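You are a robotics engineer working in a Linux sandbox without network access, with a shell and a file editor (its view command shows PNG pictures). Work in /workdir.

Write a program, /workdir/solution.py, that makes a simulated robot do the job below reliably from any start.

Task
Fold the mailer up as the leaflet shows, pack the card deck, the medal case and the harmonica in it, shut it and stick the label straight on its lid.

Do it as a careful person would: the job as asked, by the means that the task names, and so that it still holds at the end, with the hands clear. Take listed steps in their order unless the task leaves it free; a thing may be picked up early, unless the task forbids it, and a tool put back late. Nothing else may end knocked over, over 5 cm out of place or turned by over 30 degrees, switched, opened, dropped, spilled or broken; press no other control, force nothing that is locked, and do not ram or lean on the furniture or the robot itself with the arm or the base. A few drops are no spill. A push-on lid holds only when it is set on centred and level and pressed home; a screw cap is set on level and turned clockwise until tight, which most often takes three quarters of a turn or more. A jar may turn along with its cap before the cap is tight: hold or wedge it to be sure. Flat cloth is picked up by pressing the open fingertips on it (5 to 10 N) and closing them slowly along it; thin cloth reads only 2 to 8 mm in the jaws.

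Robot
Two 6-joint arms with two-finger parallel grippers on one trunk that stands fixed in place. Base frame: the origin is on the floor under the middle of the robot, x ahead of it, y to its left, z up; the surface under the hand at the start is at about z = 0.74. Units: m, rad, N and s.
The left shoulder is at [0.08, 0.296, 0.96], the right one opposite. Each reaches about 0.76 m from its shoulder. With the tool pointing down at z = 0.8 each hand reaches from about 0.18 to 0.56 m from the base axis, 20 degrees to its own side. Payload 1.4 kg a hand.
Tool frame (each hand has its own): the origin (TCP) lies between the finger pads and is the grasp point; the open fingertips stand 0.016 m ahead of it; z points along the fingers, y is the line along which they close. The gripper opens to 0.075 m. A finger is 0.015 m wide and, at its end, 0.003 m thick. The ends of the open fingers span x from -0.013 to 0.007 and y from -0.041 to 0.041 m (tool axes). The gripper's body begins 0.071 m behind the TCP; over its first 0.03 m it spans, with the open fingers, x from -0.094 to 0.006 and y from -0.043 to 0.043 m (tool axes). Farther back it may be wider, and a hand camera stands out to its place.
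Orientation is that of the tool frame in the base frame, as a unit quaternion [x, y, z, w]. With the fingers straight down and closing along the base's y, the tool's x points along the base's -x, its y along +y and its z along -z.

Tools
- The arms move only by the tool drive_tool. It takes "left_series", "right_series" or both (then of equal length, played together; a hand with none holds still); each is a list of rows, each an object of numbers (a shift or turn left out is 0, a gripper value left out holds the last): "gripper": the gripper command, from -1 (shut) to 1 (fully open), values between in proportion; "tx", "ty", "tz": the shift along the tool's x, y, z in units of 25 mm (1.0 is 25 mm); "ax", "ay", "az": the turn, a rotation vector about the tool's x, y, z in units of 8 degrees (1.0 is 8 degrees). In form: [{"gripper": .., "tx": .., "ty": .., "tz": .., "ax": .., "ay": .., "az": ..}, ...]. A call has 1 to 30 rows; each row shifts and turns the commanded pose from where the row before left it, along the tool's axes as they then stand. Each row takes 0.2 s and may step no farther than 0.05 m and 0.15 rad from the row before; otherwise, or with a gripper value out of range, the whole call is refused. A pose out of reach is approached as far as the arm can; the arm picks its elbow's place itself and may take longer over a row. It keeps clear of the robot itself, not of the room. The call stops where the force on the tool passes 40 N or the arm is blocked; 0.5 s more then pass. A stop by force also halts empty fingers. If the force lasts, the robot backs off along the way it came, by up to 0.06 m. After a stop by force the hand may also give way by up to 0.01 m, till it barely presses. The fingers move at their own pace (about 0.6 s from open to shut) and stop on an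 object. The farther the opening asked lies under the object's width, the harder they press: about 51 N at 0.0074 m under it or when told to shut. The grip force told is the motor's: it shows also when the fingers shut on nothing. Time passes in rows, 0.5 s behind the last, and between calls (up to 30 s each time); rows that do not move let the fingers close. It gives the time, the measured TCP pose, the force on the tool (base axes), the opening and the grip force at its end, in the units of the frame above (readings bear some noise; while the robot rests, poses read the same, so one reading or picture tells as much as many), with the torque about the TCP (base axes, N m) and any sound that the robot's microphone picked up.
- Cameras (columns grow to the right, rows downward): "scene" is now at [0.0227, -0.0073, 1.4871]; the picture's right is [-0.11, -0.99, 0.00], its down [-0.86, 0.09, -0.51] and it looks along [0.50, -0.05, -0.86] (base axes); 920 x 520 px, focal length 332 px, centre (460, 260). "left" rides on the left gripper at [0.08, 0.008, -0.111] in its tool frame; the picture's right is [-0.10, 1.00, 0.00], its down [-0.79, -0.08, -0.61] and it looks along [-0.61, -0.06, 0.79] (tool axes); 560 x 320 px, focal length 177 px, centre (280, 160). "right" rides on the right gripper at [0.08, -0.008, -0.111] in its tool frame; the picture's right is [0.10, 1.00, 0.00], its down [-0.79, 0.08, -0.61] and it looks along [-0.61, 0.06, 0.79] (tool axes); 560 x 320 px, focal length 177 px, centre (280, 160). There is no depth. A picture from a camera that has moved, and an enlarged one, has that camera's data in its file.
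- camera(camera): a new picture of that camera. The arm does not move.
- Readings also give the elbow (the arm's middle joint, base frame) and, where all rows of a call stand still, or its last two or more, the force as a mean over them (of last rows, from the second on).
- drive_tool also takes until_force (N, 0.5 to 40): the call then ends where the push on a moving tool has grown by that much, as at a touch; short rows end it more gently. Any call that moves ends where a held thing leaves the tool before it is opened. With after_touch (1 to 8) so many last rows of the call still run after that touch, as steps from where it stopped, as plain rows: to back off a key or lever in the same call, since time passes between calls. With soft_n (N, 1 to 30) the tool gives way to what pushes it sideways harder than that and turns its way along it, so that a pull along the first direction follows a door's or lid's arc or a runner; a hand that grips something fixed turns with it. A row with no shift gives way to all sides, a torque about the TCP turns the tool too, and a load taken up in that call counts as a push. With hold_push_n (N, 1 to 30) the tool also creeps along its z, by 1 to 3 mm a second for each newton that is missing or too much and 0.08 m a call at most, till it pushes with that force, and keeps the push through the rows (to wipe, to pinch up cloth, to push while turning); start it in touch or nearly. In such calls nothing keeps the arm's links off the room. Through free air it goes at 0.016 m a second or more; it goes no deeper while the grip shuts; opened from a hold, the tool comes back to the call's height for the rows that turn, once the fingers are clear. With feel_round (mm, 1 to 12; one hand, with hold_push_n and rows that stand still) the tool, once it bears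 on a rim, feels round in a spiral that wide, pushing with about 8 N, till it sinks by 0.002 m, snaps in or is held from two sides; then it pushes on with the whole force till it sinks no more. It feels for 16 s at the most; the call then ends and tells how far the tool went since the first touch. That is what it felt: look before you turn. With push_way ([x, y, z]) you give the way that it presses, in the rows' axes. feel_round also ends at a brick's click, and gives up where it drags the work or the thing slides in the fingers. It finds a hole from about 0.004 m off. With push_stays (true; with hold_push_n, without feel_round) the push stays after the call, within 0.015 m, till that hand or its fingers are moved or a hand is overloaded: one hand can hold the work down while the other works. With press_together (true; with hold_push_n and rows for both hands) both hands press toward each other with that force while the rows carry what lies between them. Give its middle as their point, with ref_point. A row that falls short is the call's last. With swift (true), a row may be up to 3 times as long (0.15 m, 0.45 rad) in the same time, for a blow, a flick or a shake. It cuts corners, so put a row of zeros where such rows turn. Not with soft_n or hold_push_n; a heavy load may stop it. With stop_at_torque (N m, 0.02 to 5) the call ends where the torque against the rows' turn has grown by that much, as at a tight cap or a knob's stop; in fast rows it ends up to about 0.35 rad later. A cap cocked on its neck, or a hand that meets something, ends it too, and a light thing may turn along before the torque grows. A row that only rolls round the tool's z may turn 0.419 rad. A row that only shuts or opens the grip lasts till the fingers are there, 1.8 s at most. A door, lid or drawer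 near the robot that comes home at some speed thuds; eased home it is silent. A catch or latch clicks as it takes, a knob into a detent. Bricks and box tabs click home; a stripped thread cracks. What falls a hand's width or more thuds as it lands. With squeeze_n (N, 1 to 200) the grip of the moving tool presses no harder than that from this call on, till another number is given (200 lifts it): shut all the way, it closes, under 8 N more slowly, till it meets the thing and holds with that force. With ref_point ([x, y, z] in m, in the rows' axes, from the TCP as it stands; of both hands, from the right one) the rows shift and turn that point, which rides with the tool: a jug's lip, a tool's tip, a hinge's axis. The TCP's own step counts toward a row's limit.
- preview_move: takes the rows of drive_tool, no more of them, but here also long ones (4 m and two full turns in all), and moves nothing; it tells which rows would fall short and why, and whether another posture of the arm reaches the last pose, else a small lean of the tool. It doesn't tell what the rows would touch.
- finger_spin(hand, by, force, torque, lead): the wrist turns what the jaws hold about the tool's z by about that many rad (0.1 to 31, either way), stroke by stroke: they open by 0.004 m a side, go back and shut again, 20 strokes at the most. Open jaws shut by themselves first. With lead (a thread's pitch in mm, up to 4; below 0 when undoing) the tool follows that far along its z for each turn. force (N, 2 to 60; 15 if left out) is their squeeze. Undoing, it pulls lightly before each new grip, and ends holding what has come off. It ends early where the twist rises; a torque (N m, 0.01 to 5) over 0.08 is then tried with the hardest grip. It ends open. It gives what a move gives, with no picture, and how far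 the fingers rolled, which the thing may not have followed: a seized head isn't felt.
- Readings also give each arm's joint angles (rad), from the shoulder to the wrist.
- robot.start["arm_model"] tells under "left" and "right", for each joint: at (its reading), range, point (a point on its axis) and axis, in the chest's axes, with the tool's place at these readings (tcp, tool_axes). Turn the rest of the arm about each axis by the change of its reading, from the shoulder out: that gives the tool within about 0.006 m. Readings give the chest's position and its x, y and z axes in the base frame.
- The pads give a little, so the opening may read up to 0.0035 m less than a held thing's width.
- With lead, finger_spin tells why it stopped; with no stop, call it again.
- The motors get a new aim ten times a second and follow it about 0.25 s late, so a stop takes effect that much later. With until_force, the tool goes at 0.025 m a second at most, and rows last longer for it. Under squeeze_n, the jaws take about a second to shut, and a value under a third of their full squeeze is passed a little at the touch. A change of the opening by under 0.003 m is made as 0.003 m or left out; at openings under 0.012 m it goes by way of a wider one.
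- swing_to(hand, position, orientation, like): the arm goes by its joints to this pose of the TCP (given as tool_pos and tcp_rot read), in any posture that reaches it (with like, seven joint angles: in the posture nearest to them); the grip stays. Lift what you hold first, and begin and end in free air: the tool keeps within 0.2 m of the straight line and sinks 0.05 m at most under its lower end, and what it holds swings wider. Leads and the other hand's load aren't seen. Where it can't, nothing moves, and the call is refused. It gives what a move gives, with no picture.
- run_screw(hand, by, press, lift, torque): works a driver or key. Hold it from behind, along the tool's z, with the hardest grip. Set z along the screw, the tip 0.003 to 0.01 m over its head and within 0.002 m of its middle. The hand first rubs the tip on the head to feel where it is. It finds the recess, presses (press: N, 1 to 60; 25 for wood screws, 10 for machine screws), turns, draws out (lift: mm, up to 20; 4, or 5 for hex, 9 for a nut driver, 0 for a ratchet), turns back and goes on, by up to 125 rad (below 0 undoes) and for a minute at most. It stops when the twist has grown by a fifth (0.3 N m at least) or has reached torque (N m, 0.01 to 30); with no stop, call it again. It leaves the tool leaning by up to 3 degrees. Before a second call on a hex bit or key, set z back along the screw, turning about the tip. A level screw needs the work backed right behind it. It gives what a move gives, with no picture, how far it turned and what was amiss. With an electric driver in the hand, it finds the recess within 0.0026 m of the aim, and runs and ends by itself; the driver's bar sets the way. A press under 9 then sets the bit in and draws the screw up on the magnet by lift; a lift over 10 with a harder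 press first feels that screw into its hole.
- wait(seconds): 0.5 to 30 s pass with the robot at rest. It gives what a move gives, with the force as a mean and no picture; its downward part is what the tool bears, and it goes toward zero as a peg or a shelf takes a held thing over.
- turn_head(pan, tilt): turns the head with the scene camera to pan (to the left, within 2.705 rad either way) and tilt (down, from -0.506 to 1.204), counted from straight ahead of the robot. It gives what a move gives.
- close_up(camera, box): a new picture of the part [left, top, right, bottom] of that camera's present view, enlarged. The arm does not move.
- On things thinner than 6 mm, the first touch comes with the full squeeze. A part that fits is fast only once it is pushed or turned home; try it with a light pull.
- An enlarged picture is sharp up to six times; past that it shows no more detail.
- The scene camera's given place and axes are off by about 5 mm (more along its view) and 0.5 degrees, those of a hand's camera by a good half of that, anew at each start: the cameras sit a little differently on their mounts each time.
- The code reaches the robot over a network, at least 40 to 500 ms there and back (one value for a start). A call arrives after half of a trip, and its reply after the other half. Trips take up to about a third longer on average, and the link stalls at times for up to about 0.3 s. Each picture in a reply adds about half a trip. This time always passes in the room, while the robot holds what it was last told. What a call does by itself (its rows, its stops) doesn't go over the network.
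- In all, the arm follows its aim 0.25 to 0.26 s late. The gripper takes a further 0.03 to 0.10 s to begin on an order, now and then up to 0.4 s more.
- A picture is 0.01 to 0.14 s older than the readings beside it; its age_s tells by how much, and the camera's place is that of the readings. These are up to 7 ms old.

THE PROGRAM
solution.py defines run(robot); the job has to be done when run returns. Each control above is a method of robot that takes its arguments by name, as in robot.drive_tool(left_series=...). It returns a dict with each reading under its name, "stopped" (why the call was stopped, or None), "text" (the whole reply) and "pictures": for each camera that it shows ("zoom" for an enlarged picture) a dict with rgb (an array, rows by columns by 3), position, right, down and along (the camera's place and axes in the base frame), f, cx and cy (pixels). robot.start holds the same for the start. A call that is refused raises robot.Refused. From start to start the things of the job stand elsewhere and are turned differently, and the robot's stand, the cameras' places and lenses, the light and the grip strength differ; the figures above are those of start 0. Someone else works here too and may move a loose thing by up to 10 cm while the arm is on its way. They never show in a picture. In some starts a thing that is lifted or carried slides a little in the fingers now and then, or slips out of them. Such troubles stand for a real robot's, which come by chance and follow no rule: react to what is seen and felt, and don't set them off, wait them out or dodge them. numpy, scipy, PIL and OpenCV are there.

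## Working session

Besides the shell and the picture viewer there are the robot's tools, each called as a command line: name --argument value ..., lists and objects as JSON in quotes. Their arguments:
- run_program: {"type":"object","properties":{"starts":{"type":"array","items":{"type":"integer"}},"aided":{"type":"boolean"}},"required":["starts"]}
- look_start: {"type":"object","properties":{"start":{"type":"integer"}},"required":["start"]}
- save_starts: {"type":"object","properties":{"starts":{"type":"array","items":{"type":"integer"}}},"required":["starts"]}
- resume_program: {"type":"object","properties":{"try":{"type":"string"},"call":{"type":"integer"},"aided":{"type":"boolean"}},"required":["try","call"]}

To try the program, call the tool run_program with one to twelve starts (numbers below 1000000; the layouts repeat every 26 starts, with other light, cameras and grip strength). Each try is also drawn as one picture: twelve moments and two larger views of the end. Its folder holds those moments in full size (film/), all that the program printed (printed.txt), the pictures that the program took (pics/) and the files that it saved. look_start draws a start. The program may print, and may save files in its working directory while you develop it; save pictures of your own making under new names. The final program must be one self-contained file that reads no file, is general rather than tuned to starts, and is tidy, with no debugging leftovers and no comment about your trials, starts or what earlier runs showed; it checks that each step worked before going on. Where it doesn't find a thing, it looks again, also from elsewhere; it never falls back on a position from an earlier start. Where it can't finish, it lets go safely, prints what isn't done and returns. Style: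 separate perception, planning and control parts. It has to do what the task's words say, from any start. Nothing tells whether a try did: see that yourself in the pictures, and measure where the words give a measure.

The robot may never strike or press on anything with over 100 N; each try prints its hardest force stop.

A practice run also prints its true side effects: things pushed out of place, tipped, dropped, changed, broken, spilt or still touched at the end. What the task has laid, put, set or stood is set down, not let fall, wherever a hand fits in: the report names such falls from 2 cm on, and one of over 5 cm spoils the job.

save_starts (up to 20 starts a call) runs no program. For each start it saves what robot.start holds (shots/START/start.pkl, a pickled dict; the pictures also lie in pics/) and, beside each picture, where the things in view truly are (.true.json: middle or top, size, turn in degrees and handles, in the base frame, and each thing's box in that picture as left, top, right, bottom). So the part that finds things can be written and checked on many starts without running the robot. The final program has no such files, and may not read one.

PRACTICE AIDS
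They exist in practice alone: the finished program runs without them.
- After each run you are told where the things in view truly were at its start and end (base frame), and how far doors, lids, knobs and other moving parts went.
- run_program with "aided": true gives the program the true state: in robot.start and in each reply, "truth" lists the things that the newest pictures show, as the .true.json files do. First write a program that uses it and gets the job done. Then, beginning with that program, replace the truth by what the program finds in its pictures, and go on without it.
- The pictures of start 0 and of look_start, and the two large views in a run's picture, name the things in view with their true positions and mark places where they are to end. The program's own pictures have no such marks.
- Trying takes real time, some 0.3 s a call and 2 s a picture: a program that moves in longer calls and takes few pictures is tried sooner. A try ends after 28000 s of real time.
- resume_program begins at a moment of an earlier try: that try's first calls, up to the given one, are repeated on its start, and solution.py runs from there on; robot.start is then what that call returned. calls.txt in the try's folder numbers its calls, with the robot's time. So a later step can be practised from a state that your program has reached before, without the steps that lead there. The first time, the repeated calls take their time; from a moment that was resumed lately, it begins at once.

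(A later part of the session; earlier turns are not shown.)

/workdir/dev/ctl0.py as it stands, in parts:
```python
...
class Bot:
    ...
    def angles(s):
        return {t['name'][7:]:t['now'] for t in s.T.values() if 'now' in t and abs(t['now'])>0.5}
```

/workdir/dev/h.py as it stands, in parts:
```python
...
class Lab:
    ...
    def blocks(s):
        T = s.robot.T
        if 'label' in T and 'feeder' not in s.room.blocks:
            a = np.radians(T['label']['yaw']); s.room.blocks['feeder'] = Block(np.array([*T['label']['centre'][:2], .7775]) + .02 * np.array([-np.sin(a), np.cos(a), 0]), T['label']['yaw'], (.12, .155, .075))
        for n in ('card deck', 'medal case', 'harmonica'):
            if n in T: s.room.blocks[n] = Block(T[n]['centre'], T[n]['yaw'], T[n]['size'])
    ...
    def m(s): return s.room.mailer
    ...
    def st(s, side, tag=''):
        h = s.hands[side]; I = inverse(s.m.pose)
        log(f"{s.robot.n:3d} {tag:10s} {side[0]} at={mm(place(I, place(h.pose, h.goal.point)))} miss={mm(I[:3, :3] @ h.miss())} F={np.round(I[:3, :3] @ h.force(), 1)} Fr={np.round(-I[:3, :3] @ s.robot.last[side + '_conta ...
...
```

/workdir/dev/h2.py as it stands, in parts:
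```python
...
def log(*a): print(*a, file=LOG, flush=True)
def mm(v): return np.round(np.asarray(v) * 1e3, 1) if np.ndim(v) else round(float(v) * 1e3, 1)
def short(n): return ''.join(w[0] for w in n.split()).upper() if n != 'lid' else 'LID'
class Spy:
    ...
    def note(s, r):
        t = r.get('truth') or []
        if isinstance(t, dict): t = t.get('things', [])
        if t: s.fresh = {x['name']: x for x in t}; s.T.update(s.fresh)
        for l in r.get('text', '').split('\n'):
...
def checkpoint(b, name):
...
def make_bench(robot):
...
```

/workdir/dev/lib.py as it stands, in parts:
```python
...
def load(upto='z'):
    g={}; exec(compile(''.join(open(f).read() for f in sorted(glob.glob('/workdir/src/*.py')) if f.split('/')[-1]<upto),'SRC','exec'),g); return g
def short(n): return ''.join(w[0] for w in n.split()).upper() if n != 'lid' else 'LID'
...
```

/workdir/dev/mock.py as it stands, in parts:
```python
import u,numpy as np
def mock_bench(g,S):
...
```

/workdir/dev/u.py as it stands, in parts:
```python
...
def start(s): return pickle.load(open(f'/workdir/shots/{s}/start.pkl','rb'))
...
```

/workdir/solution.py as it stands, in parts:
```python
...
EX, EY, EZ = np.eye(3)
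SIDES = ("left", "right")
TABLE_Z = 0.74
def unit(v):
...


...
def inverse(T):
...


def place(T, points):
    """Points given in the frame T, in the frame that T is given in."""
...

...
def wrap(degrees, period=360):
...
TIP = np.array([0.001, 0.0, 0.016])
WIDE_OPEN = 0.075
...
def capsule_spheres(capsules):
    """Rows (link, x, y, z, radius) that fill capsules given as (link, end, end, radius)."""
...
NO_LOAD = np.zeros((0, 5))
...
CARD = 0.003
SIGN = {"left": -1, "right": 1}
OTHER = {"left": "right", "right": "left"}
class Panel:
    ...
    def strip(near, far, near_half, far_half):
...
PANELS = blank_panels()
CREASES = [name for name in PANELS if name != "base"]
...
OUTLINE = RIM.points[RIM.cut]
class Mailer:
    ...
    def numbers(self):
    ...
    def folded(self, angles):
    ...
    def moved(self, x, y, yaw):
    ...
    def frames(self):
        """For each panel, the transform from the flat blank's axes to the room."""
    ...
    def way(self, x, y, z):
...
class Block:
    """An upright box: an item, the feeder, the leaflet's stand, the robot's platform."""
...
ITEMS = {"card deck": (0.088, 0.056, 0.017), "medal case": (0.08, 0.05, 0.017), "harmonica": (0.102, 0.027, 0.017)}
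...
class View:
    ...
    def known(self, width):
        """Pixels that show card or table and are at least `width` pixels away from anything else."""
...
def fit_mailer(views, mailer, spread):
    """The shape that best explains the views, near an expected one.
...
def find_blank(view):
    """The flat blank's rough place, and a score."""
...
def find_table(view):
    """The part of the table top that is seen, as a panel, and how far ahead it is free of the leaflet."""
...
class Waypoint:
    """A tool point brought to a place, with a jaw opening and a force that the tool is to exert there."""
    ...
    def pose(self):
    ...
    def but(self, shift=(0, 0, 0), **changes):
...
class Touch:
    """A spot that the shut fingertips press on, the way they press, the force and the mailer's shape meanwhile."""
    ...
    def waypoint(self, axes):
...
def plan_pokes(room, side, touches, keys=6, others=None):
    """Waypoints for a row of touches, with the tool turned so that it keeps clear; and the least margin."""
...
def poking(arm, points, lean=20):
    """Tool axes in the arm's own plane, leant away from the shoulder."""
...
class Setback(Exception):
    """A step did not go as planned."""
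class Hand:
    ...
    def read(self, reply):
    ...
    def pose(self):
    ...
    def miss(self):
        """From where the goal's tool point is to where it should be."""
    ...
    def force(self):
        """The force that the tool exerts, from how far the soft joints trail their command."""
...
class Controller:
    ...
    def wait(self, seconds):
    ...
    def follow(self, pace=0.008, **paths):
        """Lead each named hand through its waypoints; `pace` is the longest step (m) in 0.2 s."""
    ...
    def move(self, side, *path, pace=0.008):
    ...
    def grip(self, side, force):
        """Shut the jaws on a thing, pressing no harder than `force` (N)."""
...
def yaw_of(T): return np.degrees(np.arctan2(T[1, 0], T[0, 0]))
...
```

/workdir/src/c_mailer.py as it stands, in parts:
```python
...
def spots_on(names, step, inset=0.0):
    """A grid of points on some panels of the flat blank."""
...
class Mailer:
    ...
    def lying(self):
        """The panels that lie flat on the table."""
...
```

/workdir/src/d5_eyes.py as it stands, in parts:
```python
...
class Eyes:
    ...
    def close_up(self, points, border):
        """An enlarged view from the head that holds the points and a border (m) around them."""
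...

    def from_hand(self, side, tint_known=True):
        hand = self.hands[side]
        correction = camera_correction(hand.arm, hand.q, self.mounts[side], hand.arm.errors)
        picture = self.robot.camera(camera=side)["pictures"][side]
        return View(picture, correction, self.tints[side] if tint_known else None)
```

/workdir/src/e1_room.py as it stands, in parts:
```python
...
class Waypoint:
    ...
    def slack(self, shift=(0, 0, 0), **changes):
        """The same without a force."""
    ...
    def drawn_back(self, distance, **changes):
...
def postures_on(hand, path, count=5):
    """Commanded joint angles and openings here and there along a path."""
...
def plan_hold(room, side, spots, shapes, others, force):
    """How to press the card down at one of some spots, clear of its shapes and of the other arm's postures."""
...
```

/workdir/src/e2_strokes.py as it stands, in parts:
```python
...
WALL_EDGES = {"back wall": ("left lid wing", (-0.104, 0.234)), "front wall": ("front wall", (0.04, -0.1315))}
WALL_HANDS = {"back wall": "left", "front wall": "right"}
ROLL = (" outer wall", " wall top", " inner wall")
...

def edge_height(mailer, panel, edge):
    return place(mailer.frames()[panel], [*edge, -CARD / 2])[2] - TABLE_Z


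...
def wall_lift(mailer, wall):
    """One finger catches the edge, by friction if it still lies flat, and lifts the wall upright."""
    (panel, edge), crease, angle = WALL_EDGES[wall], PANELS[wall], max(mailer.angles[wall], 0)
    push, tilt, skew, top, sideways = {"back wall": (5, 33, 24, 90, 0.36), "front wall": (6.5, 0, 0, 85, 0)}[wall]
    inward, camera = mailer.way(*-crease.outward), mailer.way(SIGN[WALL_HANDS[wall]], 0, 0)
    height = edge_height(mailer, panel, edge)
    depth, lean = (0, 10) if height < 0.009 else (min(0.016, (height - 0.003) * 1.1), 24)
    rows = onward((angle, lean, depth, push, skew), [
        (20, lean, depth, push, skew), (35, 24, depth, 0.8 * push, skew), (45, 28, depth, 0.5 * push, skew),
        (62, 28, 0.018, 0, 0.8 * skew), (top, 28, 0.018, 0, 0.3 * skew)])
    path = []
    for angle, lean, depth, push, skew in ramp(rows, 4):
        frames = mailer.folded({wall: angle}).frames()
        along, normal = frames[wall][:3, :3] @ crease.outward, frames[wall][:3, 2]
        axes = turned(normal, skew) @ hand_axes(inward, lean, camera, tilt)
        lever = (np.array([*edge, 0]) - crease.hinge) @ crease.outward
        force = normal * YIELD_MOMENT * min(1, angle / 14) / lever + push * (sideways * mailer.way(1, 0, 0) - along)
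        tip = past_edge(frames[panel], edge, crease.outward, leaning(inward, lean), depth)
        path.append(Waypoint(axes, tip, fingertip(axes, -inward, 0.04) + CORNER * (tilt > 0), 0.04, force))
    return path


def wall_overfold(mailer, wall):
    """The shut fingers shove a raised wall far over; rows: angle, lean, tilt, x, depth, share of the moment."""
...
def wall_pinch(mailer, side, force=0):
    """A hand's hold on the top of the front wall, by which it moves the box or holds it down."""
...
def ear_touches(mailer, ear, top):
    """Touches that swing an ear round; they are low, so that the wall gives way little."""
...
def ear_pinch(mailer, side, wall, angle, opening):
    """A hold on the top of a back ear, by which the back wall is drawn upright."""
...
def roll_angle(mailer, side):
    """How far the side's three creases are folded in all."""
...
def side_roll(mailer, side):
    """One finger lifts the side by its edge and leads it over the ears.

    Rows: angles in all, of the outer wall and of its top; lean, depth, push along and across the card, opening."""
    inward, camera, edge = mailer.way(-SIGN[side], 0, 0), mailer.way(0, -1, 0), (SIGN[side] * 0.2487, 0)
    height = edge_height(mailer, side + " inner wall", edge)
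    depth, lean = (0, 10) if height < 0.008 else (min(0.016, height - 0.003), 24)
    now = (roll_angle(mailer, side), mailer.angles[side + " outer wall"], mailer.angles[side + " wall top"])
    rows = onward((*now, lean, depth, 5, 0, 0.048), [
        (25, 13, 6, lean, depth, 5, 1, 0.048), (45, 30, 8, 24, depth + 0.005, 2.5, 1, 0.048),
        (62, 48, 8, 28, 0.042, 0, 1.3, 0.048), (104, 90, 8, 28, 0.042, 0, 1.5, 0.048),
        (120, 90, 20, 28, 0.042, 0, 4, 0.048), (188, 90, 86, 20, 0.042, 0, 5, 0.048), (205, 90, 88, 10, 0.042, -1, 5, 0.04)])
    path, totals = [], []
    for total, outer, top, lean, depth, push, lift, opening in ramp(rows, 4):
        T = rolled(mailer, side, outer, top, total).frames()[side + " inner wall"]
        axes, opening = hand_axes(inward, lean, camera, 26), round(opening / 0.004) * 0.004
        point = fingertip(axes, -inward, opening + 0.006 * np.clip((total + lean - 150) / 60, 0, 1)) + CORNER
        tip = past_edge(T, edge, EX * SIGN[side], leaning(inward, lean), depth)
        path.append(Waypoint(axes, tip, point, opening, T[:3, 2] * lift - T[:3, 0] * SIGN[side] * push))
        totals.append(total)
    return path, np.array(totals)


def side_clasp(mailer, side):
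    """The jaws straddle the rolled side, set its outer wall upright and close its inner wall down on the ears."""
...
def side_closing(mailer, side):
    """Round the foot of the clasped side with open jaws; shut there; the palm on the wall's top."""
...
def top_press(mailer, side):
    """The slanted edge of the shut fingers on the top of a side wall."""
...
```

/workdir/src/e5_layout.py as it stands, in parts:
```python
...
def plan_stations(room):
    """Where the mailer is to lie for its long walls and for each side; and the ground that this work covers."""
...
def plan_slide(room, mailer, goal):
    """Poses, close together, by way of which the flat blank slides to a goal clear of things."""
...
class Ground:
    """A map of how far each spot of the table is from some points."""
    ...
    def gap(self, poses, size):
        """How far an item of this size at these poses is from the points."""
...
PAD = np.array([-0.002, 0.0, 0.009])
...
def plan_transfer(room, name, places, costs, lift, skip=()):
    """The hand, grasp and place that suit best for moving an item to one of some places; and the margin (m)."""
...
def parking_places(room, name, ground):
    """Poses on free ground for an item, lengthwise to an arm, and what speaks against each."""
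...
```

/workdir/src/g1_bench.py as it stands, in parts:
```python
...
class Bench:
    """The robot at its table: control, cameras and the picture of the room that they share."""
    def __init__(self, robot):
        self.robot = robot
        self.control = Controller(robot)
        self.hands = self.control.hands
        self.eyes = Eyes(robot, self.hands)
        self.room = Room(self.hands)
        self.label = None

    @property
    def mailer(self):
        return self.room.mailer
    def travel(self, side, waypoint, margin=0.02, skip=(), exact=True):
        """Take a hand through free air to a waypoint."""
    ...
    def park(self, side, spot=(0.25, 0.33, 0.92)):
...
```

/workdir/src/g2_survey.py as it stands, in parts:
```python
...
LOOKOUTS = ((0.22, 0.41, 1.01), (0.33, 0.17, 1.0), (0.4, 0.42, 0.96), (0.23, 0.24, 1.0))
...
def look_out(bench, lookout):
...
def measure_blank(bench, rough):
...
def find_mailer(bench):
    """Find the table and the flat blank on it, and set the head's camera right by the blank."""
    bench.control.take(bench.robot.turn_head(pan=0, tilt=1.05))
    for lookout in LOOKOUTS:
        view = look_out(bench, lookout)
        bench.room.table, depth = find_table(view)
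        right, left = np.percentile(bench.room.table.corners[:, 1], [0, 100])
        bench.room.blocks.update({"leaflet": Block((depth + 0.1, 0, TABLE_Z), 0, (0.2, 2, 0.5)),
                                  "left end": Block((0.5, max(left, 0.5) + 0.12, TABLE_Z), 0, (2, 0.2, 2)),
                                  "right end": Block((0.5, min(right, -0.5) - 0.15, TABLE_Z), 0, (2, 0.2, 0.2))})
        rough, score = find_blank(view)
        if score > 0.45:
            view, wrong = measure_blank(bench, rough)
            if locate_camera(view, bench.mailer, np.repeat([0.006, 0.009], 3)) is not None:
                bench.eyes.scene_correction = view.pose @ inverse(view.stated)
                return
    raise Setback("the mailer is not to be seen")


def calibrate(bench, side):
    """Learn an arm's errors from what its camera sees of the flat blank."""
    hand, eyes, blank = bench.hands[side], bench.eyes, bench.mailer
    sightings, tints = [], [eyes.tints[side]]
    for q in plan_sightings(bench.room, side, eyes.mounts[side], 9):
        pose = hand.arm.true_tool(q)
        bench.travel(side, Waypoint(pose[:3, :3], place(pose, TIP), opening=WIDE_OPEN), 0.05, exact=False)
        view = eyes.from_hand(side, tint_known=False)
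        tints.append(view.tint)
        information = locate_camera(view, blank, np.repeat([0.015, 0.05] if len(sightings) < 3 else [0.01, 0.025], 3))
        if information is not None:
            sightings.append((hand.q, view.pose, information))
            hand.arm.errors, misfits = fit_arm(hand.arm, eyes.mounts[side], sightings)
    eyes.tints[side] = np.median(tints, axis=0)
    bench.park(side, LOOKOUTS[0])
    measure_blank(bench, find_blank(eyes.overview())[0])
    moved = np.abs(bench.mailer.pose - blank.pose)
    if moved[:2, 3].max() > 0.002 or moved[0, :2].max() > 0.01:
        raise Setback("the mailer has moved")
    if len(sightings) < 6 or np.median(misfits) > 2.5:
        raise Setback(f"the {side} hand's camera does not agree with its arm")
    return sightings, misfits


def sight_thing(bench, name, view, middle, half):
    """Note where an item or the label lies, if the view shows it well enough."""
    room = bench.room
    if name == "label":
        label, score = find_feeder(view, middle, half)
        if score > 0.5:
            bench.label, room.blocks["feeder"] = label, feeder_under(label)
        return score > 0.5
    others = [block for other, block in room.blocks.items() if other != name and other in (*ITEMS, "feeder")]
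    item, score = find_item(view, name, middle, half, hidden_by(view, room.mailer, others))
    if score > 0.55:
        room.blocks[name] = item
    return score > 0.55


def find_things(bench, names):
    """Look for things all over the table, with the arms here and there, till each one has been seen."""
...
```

View /workdir/dev/t.png

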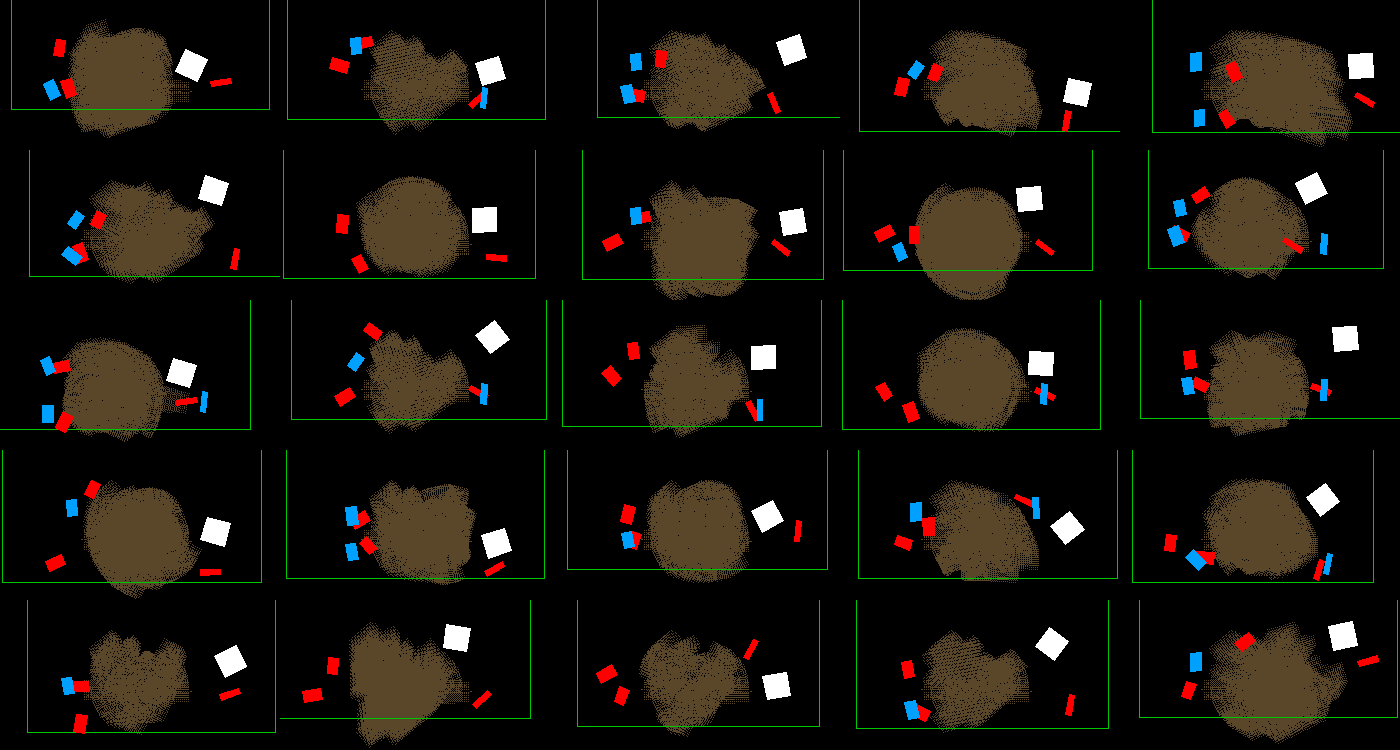

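```bash
cd /workdir && python3 - <<'E'
def sub(p,a,b,n=1):
    p='/workdir/src/'+p;s=open(p).read();assert a in s,(p,a);open(p,'w').write(s.replace(a,b,n))
sub('e2_strokes.py','''def edge_height(mailer, panel, edge):
    return place(mailer.frames()[panel], [*edge, -CARD / 2])[2] - TABLE_Z
''','''def room_under(mailer, panel, edge):
    """How far a fingertip can go in under a panel's edge: 0 if it lies too flat for that."""
    height = place(mailer.frames()[panel], [*edge, -CARD / 2])[2] - TABLE_Z
    return 0 if height < 0.0085 else min(0.016, height - 0.003)
''')
sub('e2_strokes.py','''    height = edge_height(mailer, panel, edge)
    depth, lean = (0, 10) if height < 0.009 else (min(0.016, (height - 0.003) * 1.1), 24)
''','''    depth = room_under(mailer, panel, edge)
    lean = 24 if depth else 10
''')
sub('e2_strokes.py','''    inward, camera, edge = mailer.way(-SIGN[side], 0, 0), mailer.way(0, -1, 0), (SIGN[side] * 0.2487, 0)
    height = edge_height(mailer, side + " inner wall", edge)
    depth, lean = (0, 10) if height < 0.008 else (min(0.016, height - 0.003), 24)
''','''    inward, camera, (panel, edge) = mailer.way(-SIGN[side], 0, 0), mailer.way(0, -1, 0), SIDE_EDGES[side]
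    depth = room_under(mailer, panel, edge)
    lean = 24 if depth else 10
''')
sub('e2_strokes.py','''.frames()[side + " inner wall"]
        axes, opening''','''.frames()[panel]
        axes, opening''')
sub('e2_strokes.py','''WALL_HANDS =''','''SIDE_EDGES = {side: (side + " inner wall", (sign * 0.2487, 0)) for side, sign in SIGN.items()}
WALL_HANDS =''')
sub('g2_survey.py','''        bench.room.table, depth = find_table(view)
''','''        bench.room.table, depth = find_table(view)
        rough, score = find_blank(view)
        depth = max(depth, place(rough.pose, OUTLINE)[:, 0].max() + 0.02)
''')
sub('g2_survey.py','''        rough, score = find_blank(view)
        if score > 0.45:''','''        if score > 0.45:''')
sub('g2_survey.py','''    return sightings, misfits
''','')
sub('g2_survey.py','''    sightings, tints = [], [eyes.tints[side]]
''','''    sightings = []
''')
sub('g2_survey.py','''        view = eyes.from_hand(side, tint_known=False)
        tints.append(view.tint)
''','''        view = eyes.from_hand(side)
''')
sub('g2_survey.py','''    eyes.tints[side] = np.median(tints, axis=0)
''','')
sub('g2_survey.py','''        room.blocks[name] = item
''','''        known = room.blocks.get(name, item)
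        room.blocks[name] = Block(item.centre, known.yaw + wrap(item.yaw - known.yaw, 180), item.size)
''')
sub('d5_eyes.py','side, tint_known=True)','side)')
sub('d5_eyes.py',' if tint_known else None','')
sub('g1_bench.py','''        self.label = None
''','''        self.label = None
        self.stations = None
        self.packed = []
''')
s=open('/workdir/src/g1_bench.py').read()
s+='''
    def look(self, expected=None, hands=(), slid=0.004):
        """Measure the mailer anew; `expected` gives an angle and its spread for creases that may have changed."""
        expected = expected or {}
        guess = self.mailer.folded({name: angle for name, (angle, _) in expected.items()})
        spread = np.r_[slid, slid, 500 * slid, [expected.get(name, (0, 3))[1] for name in CREASES]]
        corners = np.concatenate([place(T, PANELS[name].corners) for name, T in guess.frames().items()])
        views = [self.eyes.close_up(corners, 0.02 + 2 * slid)] + [self.eyes.from_hand(side) for side in hands]
        self.room.mailer, doubt, wrong = fit_mailer(views, guess, spread)
        return dict(zip(CREASES, doubt[3:])), wrong

    def press(self, side, waypoint):
        self.travel(side, waypoint.drawn_back(0.025))
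        self.control.move(side, waypoint.slack(), waypoint, pace=0.012)

    def release(self, side):
        """Take a pressing hand off."""
        hand = self.hands[side]
        here = hand.goal.slack(target=place(hand.pose, hand.goal.point))
        self.control.move(side, here.but(0.003 * EZ), here.drawn_back(0.04), pace=0.012)

    def pinch(self, side, waypoint, opening=0.03):
        self.travel(side, waypoint.drawn_back(0.045, opening=opening))
        self.control.move(side, waypoint.slack(opening=opening), *[waypoint.slack(opening=0)] * 4, pace=0.012)

    def let_go(self, side, opening=0.03, distance=0.05):
        here = self.hands[side].goal.slack()
        self.control.settings = {"squeeze_n": 200}
        self.control.move(side, here, *[here.but(opening=opening)] * 3, here.drawn_back(distance, opening=opening), pace=0.012)

    def stand_back(self):
        """Let go of whatever the hands hold or press on, and park them."""
        for side, hand in self.hands.items():
            hand.arm.load = NO_LOAD
            if place(hand.pose, TIP)[2] < TABLE_Z + 0.15:
                self.let_go(side, min(hand.opening + 0.015, WIDE_OPEN))
        for side in SIDES:
            self.park(side)
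'''
open('/workdir/src/g1_bench.py','w').write(s)
E
cat > src/g3_items.py <<'E'


# ======================================================================
# The job: moving the items and laying the blank ready
# ======================================================================

def holding(pose, opening):
    return Waypoint(pose[:3, :3], place(pose, PAD), PAD, opening)


def draw_item(bench, name):
    """Drag an item that cannot be grasped to where it can, with a fingertip on its top."""
    item = bench.room.blocks[name]
    side = "left" if item.centre[1] > 0 else "right"
    places, costs = parking_places(bench.room, name, Ground(place(bench.mailer.pose, spots_on(bench.mailer.lying(), 0.01))))
    radii = np.linalg.norm(places[:, :2, 3] - bench.hands[side].arm.base[:2], axis=1)
    shifts = places[:, :3, 3] - item.centre
    shift = shifts[np.argmin(costs + 0.2 * np.abs(radii - 0.36) + 0.5 * np.abs(np.linalg.norm(shifts, axis=1) - 0.1))]
    spot = place(item.pose, [0.015 * np.sign(shift @ item.pose[:3, 0]), 0, item.size[2] / 2])
    touches = [Touch(spot + shift * share, -EZ, -4 * EZ + 2 * unit(shift) * (share > 0), bench.mailer) for share in np.linspace(0, 1, 6)]
    del bench.room.blocks[name]
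    path, _ = plan_pokes(bench.room, side, touches, 3)
    bench.room.blocks[name] = item
    if path is None:
        raise Setback(f"the {name} is out of reach")
    bench.press(side, path[0])
    bench.control.move(side, *path, pace=0.01)
    bench.release(side)
    find_things(bench, [name])


def pick_up(bench, name, places, costs, lift, skip):
    """Take an item, in a way that suits one of some places for it; gives the hand, the grasp and the place."""
    room, control = bench.room, bench.control
    for _ in range(6):
        side, grasp, goal, margin = plan_transfer(room, name, places, costs, lift, skip)
        if margin < 0.001:
            draw_item(bench, name)
            continue
        item, hand = room.blocks[name], bench.hands[side]
        bench.park(OTHER[side])
        bench.travel(side, holding(item.pose @ grasp, WIDE_OPEN).but(0.04 * EZ))
        if not sight_thing(bench, name, bench.eyes.from_hand(side), item.centre, (0.11, 0.11)):
            find_things(bench, [name])
            continue
        seen = room.blocks[name]
        if np.linalg.norm(seen.centre - item.centre) > 0.015 or abs(seen.yaw - item.yaw) > 12:
            continue
        down = holding(seen.pose @ grasp, WIDE_OPEN)
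        control.move(side, down.but(0.025 * EZ), down)
        control.grip(side, 12)
        if abs(hand.opening - item.size[1]) < 0.007:
            return side, grasp, goal
        bench.let_go(side, WIDE_OPEN)
    raise Setback(f"the {name} cannot be picked up")


def move_item(bench, name, places, costs, lift=0.035, skip=()):
    """Carry an item to the best of some places and set it down there."""
    side, grasp, goal = pick_up(bench, name, places, costs, lift, skip)
    hand, control, item = bench.hands[side], bench.control, bench.room.blocks.pop(name)
    x, y = item.size[:2] / 2 - 0.01
    hand.arm.load = capsule_spheres([(5, *place(inverse(grasp), [[-x, v, 0], [x, v, 0]]), 0.012) for v in (-y, y)])
    down = holding(goal @ grasp, 0)
    control.move(side, hand.goal.but(0.03 * EZ))
    bench.travel(side, down.but(lift * EZ), 0.012)
    control.move(side, down.but(0.01 * EZ), pace=0.012)
    control.move(side, down, down.but(force=-2 * EZ), pace=0.005)
    if abs(hand.opening - item.size[1]) > 0.007:
        raise Setback(f"the {name} has slipped")
    hand.arm.load, control.settings, loose = NO_LOAD, {"squeeze_n": 200}, down.but(opening=item.size[1] + 0.012)
    control.move(side, *[loose.but(force=-EZ)] * 3, loose.but(lift * EZ), pace=0.012)
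    bench.room.blocks[name] = Block(goal[:3, 3], yaw_of(goal), item.size)
    return side


def clear_ground(bench):
    """Choose where the mailer is to be folded, and move the items that lie in its way."""
    room = bench.room
    find_things(bench, ["label", *ITEMS])
    bench.stations, covered = plan_stations(room)
    swept = [place(stage.pose, spots_on(PANELS, 0.01)) for stage in plan_slide(room, bench.mailer, bench.stations["walls"])]
    ground = Ground(np.concatenate([covered, *swept]))
    for name in ITEMS:
        if ground.gap(room.blocks[name].pose, room.blocks[name].size) < 0.02:
            move_item(bench, name, *parking_places(room, name, ground), skip=bench.mailer.lying())


def drag_along(bench, tracks, force=8):
    """Press two fingertips on the card and lead them along their tracks."""
    paths = {}
    for side, track in tracks.items():
        pulls = 0.55 * force * unit(np.diff(track, axis=0, prepend=track[:1]))
        paths[side] = [Waypoint(poking(bench.hands[side].arm, spot), spot, TIP, 0, pull - force * EZ)
                       for spot, pull in zip(track, pulls)]
    for side in SIDES:
        bench.park(side)
    for side, path in paths.items():
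        bench.travel(side, path[0].slack(0.025 * EZ))
    bench.control.follow(**{side: [path[0].slack(), path[0]] for side, path in paths.items()})
    bench.control.follow(0.012, **paths)
    bench.control.follow(**{side: [path[-1].but(force=-force * EZ), path[-1].slack(), path[-1].slack(0.04 * EZ)]
                            for side, path in paths.items()})


def lay_blank(bench):
    """Drag the flat blank to where its long walls are folded."""
    goal = bench.stations["walls"]
    for _ in range(9):
        measure_blank(bench, find_blank(look_out(bench, LOOKOUTS[0]))[0])
        if np.linalg.norm(bench.mailer.pose[:2, 3] - goal.pose[:2, 3]) < 0.015 and abs(wrap(bench.mailer.yaw - goal.yaw)) < 5:
            return
        tracks = plan_drag(bench.room, plan_slide(bench.room, bench.mailer, goal))
        if tracks is None:
            break
        drag_along(bench, tracks)
    raise Setback("the blank cannot be dragged into place")
E
cat > src/g4_walls.py <<'E'


# ======================================================================
# The job: folding the walls
# ======================================================================

def catch_edge(bench, side, path, out, lies_flat):
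    """Bring a finger to the edge that a stroke begins at, and go along the stroke."""
    control, hand, first = bench.control, bench.hands[side], path[0].slack()
    if not lies_flat:
        bench.travel(side, first.but(0.025 * out + 0.004 * EZ))
        control.move(side, first.but(0.01 * out), first)
        control.move(side, *path, pace=0.012)
        return
    bench.travel(side, first.but(0.008 * out + 0.012 * EZ))
    control.move(side, first.but(0.008 * out), first.but(0.008 * out, force=-3 * EZ), pace=0.006)
    offset = -hand.miss()[2] * EZ
    control.move(side, first.but(offset, force=5.5 * unit(path[0].force) - 3 * EZ),
                 first.but(offset, force=path[0].force - 0.5 * EZ), pace=0.006)
    offset -= out * (hand.miss() @ out)
    control.move(side, *[w.but(offset) for w in path[1:]], pace=0.01)


def back_off(bench, side, path, out):
    """Let a flap spring back slowly, by going back along its stroke."""
    back = [w.slack() for w in path[::-1]][:int(0.7 * len(path)):2]
    bench.control.move(side, *back, back[-1].but(0.03 * out + 0.03 * EZ), pace=0.02)


def hold_down(bench, side, spots, wall, path, force):
    """Press the card down at one of some spots, clear of a wall's stroke."""
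    mailer = bench.mailer
    shapes = [mailer.folded({wall: angle}) for angle in np.linspace(mailer.angles[wall], *path[1:], 4)]
    hold = plan_hold(bench.room, side, place(mailer.pose, [(x, y, CARD / 2) for x, y in spots]), shapes,
                     postures_on(bench.hands[OTHER[side]], path[0]), force)
    if hold is None:
        raise Setback("the mailer cannot be held down")
    bench.park(OTHER[side])
    bench.press(side, hold)


def lift_wall(bench, wall):
    side, out = WALL_HANDS[wall], bench.mailer.way(*PANELS[wall].outward)
    for _ in range(5):
        if bench.mailer.angles[wall] > 22:
            return
        path = wall_lift(bench.mailer, wall)
        catch_edge(bench, side, path, out, room_under(bench.mailer, *WALL_EDGES[wall]) == 0)
        back_off(bench, side, path, out)
        bench.look({wall: (25, 18)}, [side])
    raise Setback(f"the {wall} does not lift")


def fold_wall_over(bench, wall):
    side, out = WALL_HANDS[wall], bench.mailer.way(*PANELS[wall].outward)
    for _ in range(3):
        path = wall_overfold(bench.mailer, wall)
        bench.travel(side, path[0].slack(0.025 * out + 0.003 * EZ))
        bench.control.move(side, path[0].slack(), *path, pace=0.015)
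        bench.control.wait(20)
        back_off(bench, side, path, out)
        bench.look({wall: (80, 15), **({"lid": (5, 8)} if wall == "back wall" else {})}, [side])
        if bench.mailer.angles[wall] > 75:
            return
    raise Setback(f"the {wall} does not stay up")


def fold_long_walls(bench):
    """The back wall is lifted first, which makes room for holding the base while the front wall is folded."""
    if bench.mailer.angles["back wall"] < 22:
        spots = [(-0.04, -0.02), (-0.02, -0.03), (0, -0.04), (-0.04, -0.045)]
        hold_down(bench, "right", spots, "back wall", (wall_lift(bench.mailer, "back wall"), 90), 18)
        lift_wall(bench, "back wall")
        bench.release("right")
    if bench.mailer.angles["front wall"] < 75:
        bench.park("right")
        stroke = wall_overfold(bench.mailer.folded({"front wall": 30}), "front wall")
        hold_down(bench, "left", [(x, y) for x in (-0.02, 0) for y in (0.03, 0.045)], "front wall", (stroke, 142), 18)
        lift_wall(bench, "front wall")
        fold_wall_over(bench, "front wall")
        bench.release("left")
    if bench.mailer.angles["back wall"] < 75:
        bench.park("left")
        hold_down(bench, "right", [(0.19, 0), (0.21, 0), (0.19, 0.03)], "back wall", (wall_overfold(bench.mailer, "back wall"), 142), 16)
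        fold_wall_over(bench, "back wall")
        bench.release("right")


def hold_box_at(bench, side, goal, force):
    """Take the box by its front wall, slide it to a goal and hold it down there."""
    bench.park(OTHER[side])
    bench.pinch(side, wall_pinch(bench.mailer, side))
    mailer = bench.mailer.folded({"front wall": 88})
    change = np.r_[goal.x - mailer.x, goal.y - mailer.y, wrap(goal.yaw - mailer.yaw)]
    count = int(np.max(np.abs(change) / [0.015, 0.015, 4])) + 2
    stages = [mailer.moved(*(mailer.numbers()[:3] + change * share)) for share in np.linspace(0, 1, count)]
    bench.control.move(side, *[wall_pinch(stage, side) for stage in stages], pace=0.012)
    bench.control.move(side, wall_pinch(stages[-1], side, force), pace=0.012)
    bench.room.mailer = stages[-1]
    bench.look({"front wall": (88, 6)}, slid=0.008)


def fold_ear(bench, side, ear):
    for _ in range(3):
        if bench.mailer.angles[ear] > 76:
            return
        path, _ = plan_pokes(bench.room, side, ear_touches(bench.mailer, ear, 142))
        if path is None:
            break
        bench.travel(side, path[0])
        bench.control.move(side, *path, pace=0.01)
        bench.control.wait(10)
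        back = [w.slack() for w in path[:len(path) // 3 - 1:-2]]
        bench.control.move(side, *back, back[-1].drawn_back(0.03).but(0.02 * EZ), pace=0.015)
        bench.look({ear: (80, 20), "back wall": (bench.mailer.angles["back wall"], 6)}, [side])
    if bench.mailer.angles[ear] <= 76:
        raise Setback(f"the {ear} does not stay in")


def straighten_back_wall(bench, side):
    mailer, ear = bench.mailer, side + " back ear"
    bench.pinch(side, ear_pinch(mailer, side, mailer.angles["back wall"], mailer.angles[ear], 0), 0.026)
    bench.control.move(side, ear_pinch(mailer, side, 93, 92, 0).but(force=1.5 * mailer.way(0, -1, -1)), pace=0.01)
    bench.control.wait(10)
    bench.control.move(side, ear_pinch(mailer, side, 85, 88, 0))
    bench.let_go(side, 0.026)
    bench.look({"back wall": (85, 6), ear: (85, 8)}, [side])


def expect_side(side, angles, spreads):
    return {side + part: pair for part, pair in zip(ROLL, zip(angles, spreads))}


def roll_side(bench, side):
    """Lift a side and bend its top over the ears, so that it stays well bent when it springs back."""
    out = bench.mailer.way(SIGN[side], 0, 0)
    for _ in range(5):
        if roll_angle(bench.mailer, side) > 90 and bench.mailer.angles[side + " wall top"] > 35:
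            return
        path, totals = side_roll(bench.mailer, side)
        lifted = np.argmax(totals > 50) + 1
        catch_edge(bench, side, path[:lifted], out, room_under(bench.mailer, *SIDE_EDGES[side]) == 0)
        if lifted > 1:
            bench.look(expect_side(side, (25, 6, 6), (20, 7, 7)), [side])
            if roll_angle(bench.mailer, side) < 25:
                continue
        bench.control.move(side, *path[lifted:], pace=0.012)
        bench.control.wait(12)
        last = path[-1].slack()
        bench.control.move(side, last, last.but(0.03 * EZ - 0.01 * out), last.but(0.11 * EZ), pace=0.015)
        bench.look(expect_side(side, (50, 48, 15), (12, 15, 12)), [side])
    raise Setback(f"the {side} side does not roll")


def lock_side(bench, side):
    """Close the rolled side round the ears and press its tabs home."""
    control, path = bench.control, side_clasp(bench.mailer, side)
    around, shut, palm = side_closing(bench.mailer, side)
    bench.travel(side, path[0].drawn_back(0.045))
    control.move(side, *path, around)
    control.move(side, *[shut] * 5, pace=0.004)
    control.grip(side, 4)
    control.move(side, *[palm.but(force=-force * EZ) for force in (8, 16, 24, 24)])
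    control.settings, palm = {"squeeze_n": 200}, palm.but(opening=0.036)
    control.move(side, *[palm.but(force=-24 * EZ)] * 3, palm, palm.but(0.01 * EZ), palm.but(0.09 * EZ), pace=0.012)
    bench.look(expect_side(side, (85, 85, 85), (15, 15, 15)), [side])


def side_locked(mailer, side):
    return mailer.angles[side + " outer wall"] > 84 and roll_angle(mailer, side) > 255


def fold_side(bench, side):
    """Fold in a side's two ears and roll its double wall over them."""
    if side_locked(bench.mailer, side):
        return
    hold_box_at(bench, OTHER[side], bench.stations[side], 15)
    for ear in (" back ear", " front ear"):
        fold_ear(bench, side, side + ear)
    if bench.mailer.angles["back wall"] < 81:
        straighten_back_wall(bench, side)
    for _ in range(3):
        roll_side(bench, side)
        lock_side(bench, side)
        if side_locked(bench.mailer, side):
            press = top_press(bench.mailer, side)
            bench.travel(side, press.but(0.02 * EZ))
            bench.control.move(side, press, press.but(force=-24 * EZ), press.but(force=-24 * EZ), press, press.but(0.04 * EZ))
            bench.let_go(OTHER[side])
            return
    raise Setback(f"the {side} side does not lock")
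E
python3 - <<'E'
p='/workdir/src/g4_walls.py';s=open(p).read()
s=s.replace('def hold_down(bench, side, spots, wall, path, force):','def hold_down(bench, side, spots, force, wall, stroke, top):').replace('*path[1:], 4)]','top, 4)]').replace('path[0]), force)','stroke), force)')
s=s.replace('spots, "back wall", (wall_lift(bench.mailer, "back wall"), 90), 18)','spots, 18, "back wall", wall_lift(bench.mailer, "back wall"), 90)')
s=s.replace('"front wall", (stroke, 142), 18)','18, "front wall", stroke, 142)')
s=s.replace('''        hold_down(bench, "right", [(0.19, 0), (0.21, 0), (0.19, 0.03)], "back wall", (wall_overfold(bench.mailer, "back wall"), 142), 16)''','''        stroke = wall_overfold(bench.mailer, "back wall")
        hold_down(bench, "right", [(0.19, 0), (0.21, 0), (0.19, 0.03)], 16, "back wall", stroke, 142)''')
open(p,'w').write(s)
E
cat > src/h_run.py <<'E'


# ======================================================================
# The job: its steps
# ======================================================================

STEPS = (("find the mailer", find_mailer),
         ("calibrate the left arm", lambda bench: calibrate(bench, "left")),
         ("calibrate the right arm", lambda bench: calibrate(bench, "right")),
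         ("make room for the mailer", clear_ground),
         ("lay the blank ready", lay_blank),
         ("fold the long walls", fold_long_walls),
         ("fold the left side", lambda bench: fold_side(bench, "left")),
         ("fold the right side", lambda bench: fold_side(bench, "right")))
E
cat >> dev/h2.py <<'E'
def angles_text(m, T, doubt=None, fresh=()):
    out = []
    for n in CREASES:
        t = T.get('mailer ' + n, {}).get('now') if 'mailer ' + n in fresh else None; a = m.angles[n]
        if n in (doubt or {}) or (t is not None and abs(t - a) > 3) or (t is None and doubt is None and abs(a) > 3):
            out.append('%s=%.0f' % (short(n), a) + ('' if t is None else '(%.0f)' % t) + ('?%.0f' % doubt[n] if n in (doubt or {}) and doubt[n] > 2 else ''))
    return ' '.join(out)
_look = Bench.look
def look(s, expected=None, hands=(), slid=0.004):
    fresh = set(); note = s.robot.note
    def note2(r): note(r); fresh.update(s.robot.fresh)
    s.robot.note = note2; before = s.mailer; doubt, wrong = _look(s, expected, hands, slid); del s.robot.note; m = s.mailer; t = s.robot.T.get('mailer')
    log('  LOOK', s.robot.n, '%.3f %.3f %.0f' % (m.x, m.y, m.yaw), 'e%+.0f,%+.0f,%+.1f' % (*mm(np.subtract((m.x, m.y), t['centre'][:2])), wrap(m.yaw - t['yaw'])) if t else '', 'w%.2f' % wrong, angles_text(m, s.robot.T, {n: doubt[n] for n in expected or {}}, fresh))
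    return doubt, wrong
Bench.look = look
def trace(name, show=lambda r, *a: ''):
    f = globals()[name]
    def g(*a, **k):
        b = next((x for x in a if isinstance(x, Bench)), None); n = b.robot.n if b else ''
        r = f(*a, **k); log(' ', name, n, *[x for x in a if isinstance(x, str)], show(r, *a)); return r
    globals()[name] = g
def vec(v): return '(' + ' '.join('%.2f' % x for x in v) + ')'
trace('plan_transfer', lambda r, *a: '%s m%.0f to %s' % (r[0], r[3] * 1e3, vec(r[2][:2, 3])))
trace('plan_pokes', lambda r, *a: 'm%.0f' % (r[1] * 1e3))
trace('plan_stations', lambda r, *a: ' '.join(vec(m.numbers()[:3]) for m in r[0].values()))
trace('measure_blank', lambda r, b, m: vec(b.mailer.numbers()[:3]) + ' w%.2f' % r[1])
trace('plan_drag', lambda r, room, st: r and '%d/%d span %.2f to %s' % (len(r['left']), len(st), np.linalg.norm(r['left'][0] - r['right'][0]), vec(st[len(r['left']) - 1].numbers()[:3])))
trace('plan_hold', lambda r, *a: r and 'F%.0f' % -r.force[2])
trace('find_item', lambda r, *a: '%s %.0f s%.2f' % (vec(r[0].centre[:2]), r[0].yaw, r[1]))
for _n in ('draw_item', 'move_item', 'straighten_back_wall'): trace(_n)
def go(robot, last=99, first=None):
    b = make_bench(robot); k0 = int(pickle.loads(base64.b64decode(STATE))['name'].split('_')[0]) if 'STATE' in globals() else 0
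    try:
        for k, (name, step) in enumerate(STEPS[:last + 1]):
            if k < k0: continue
            if k > max(2, k0): checkpoint(b, str(k))
            log('==', k, name); step(b)
        checkpoint(b, str(k + 1))
    except Exception: log('FAILED', b.robot.n, ''.join(l for l in traceback.format_exc().splitlines(True) if not l.startswith('    '))[-700:])
E
cat > exp/all.py <<'E'
def run(robot): go(robot)
E
cat > dev/dry.py <<'E'
"""Dry run of solution.py: ideal robot, perception faked."""
import sys,os,re,io,time,numpy as np;sys.path.insert(0,'/workdir/dev');import u
from mock import mock_bench
from scipy.spatial.transform import Rotation as Ro
class R:
    class Refused(Exception): pass
    def __init__(s,S): s.start=u.start(S);s.r={k:v for k,v in s.start.items() if k not in('truth','pictures')};s.rows=0;s.r['text']='';s.w={'left':0,'right':0}
    def drive_tool(s,**k):
        for h in('left','right'):
            for w in k.get(h+'_series') or []:
                A=Ro.from_quat(s.r[h+'_tcp_rot']);t=np.array([w.get(a,0) for a in('tx','ty','tz')])*.025;v=np.radians([w.get(a,0)*8 for a in('ax','ay','az')])
                assert np.linalg.norm(t)<=.05 and np.linalg.norm(v)<=.15
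                s.r[h+'_tool_pos']=list(s.r[h+'_tool_pos']+A.apply(t));s.r[h+'_tcp_rot']=list((A*Ro.from_rotvec(v)).as_quat());s.rows+=1
                if 'gripper' in w:
                    if w['gripper']>-1: s.w[h]=0
                    s.r[h+'_width']=max(s.w[h],(w['gripper']+1)/2*.075)
        return dict(s.r)
    def __getattr__(s,n): return lambda **k:dict(s.r,pictures=s.start['pictures'])
os.makedirs('/tmp/dry%d'%os.getpid(),exist_ok=True);os.chdir('/tmp/dry%d'%os.getpid())
pat=sys.argv[2] if len(sys.argv)>2 else 'FAILED|File|Setback|Error'
for S in eval(sys.argv[1]):
    g={};exec(compile(open('/workdir/solution.py').read(),'solution.py','exec'),g);g.pop('STATE',0);r=R(S);m=mock_bench(g,S);t0=time.time()
    def find_mailer(b): b.room.table,b.room.blocks,b.room.mailer,b.label=m.room.table,m.room.blocks,m.room.mailer,m.label
    g['STEPS']=(('',find_mailer),('',lambda b:0),('',lambda b:0))+g['STEPS'][3:]
    def sight(b,name,*a):
        if name in g['ITEMS']:
            for h in r.w: r.w[h]=g['ITEMS'][name][1]
        return True
    g['sight_thing']=sight;g['find_blank']=lambda v:(None,1);g['measure_blank']=lambda b,r:0
    for n in('overview','close_up','from_hand'): setattr(g['Eyes'],n,lambda s,*a:s.scene)
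    g['fit_mailer']=lambda v,m,s:(m,s*0,0)
    pd=g['plan_drag']
    def plan_drag(room,st):
        t=pd(room,st);g['NEXT']=t and st[len(t['left'])-1];return t
    g['plan_drag']=plan_drag;da=g['drag_along']
    def drag(b,t,*a): da(b,t,*a);b.room.mailer=g['NEXT']
    g['drag_along']=drag;rel=g['Bench'].release;di=g['draw_item']
    def draw(b,n):
        di(b,n);B=b.room.blocks[n];b.room.blocks[n]=g['Block'](B.centre-[.1,0,0],B.yaw,B.size)
    g['draw_item']=draw
    exec(open('/workdir/dev/dryfix.py').read(),g)
    g['run'](r);print(S,'rows',r.rows,'t%.0f'%(time.time()-t0),'|'.join(l.strip() for l in open('log.txt') if re.search(pat,l))[-600:],flush=True)
E
echo "" > dev/dryfix.py; dev/mk all; python3 dev/dry.py "[12,1]" 'FAILED|File|Setback|Error|pokes|hold'
```

```text
12 rows 182 t5 FAILED 38 Traceback (most recent call last):|File "solution.py", line 2327, in go|File "solution.py", line 1994, in clear_ground|File "solution.py", line 2310, in g|File "solution.py", line 1968, in move_item|File "solution.py", line 1963, in pick_up|Setback: the harmonica cannot be picked up
1 rows 208 t6 plan_pokes  left m41|FAILED 39 Traceback (most recent call last):|File "solution.py", line 2327, in go|File "solution.py", line 1994, in clear_ground|File "solution.py", line 2310, in g|File "solution.py", line 1968, in move_item|File "solution.py", line 1963, in pick_up|Setback: the medal case cannot be picked up
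```

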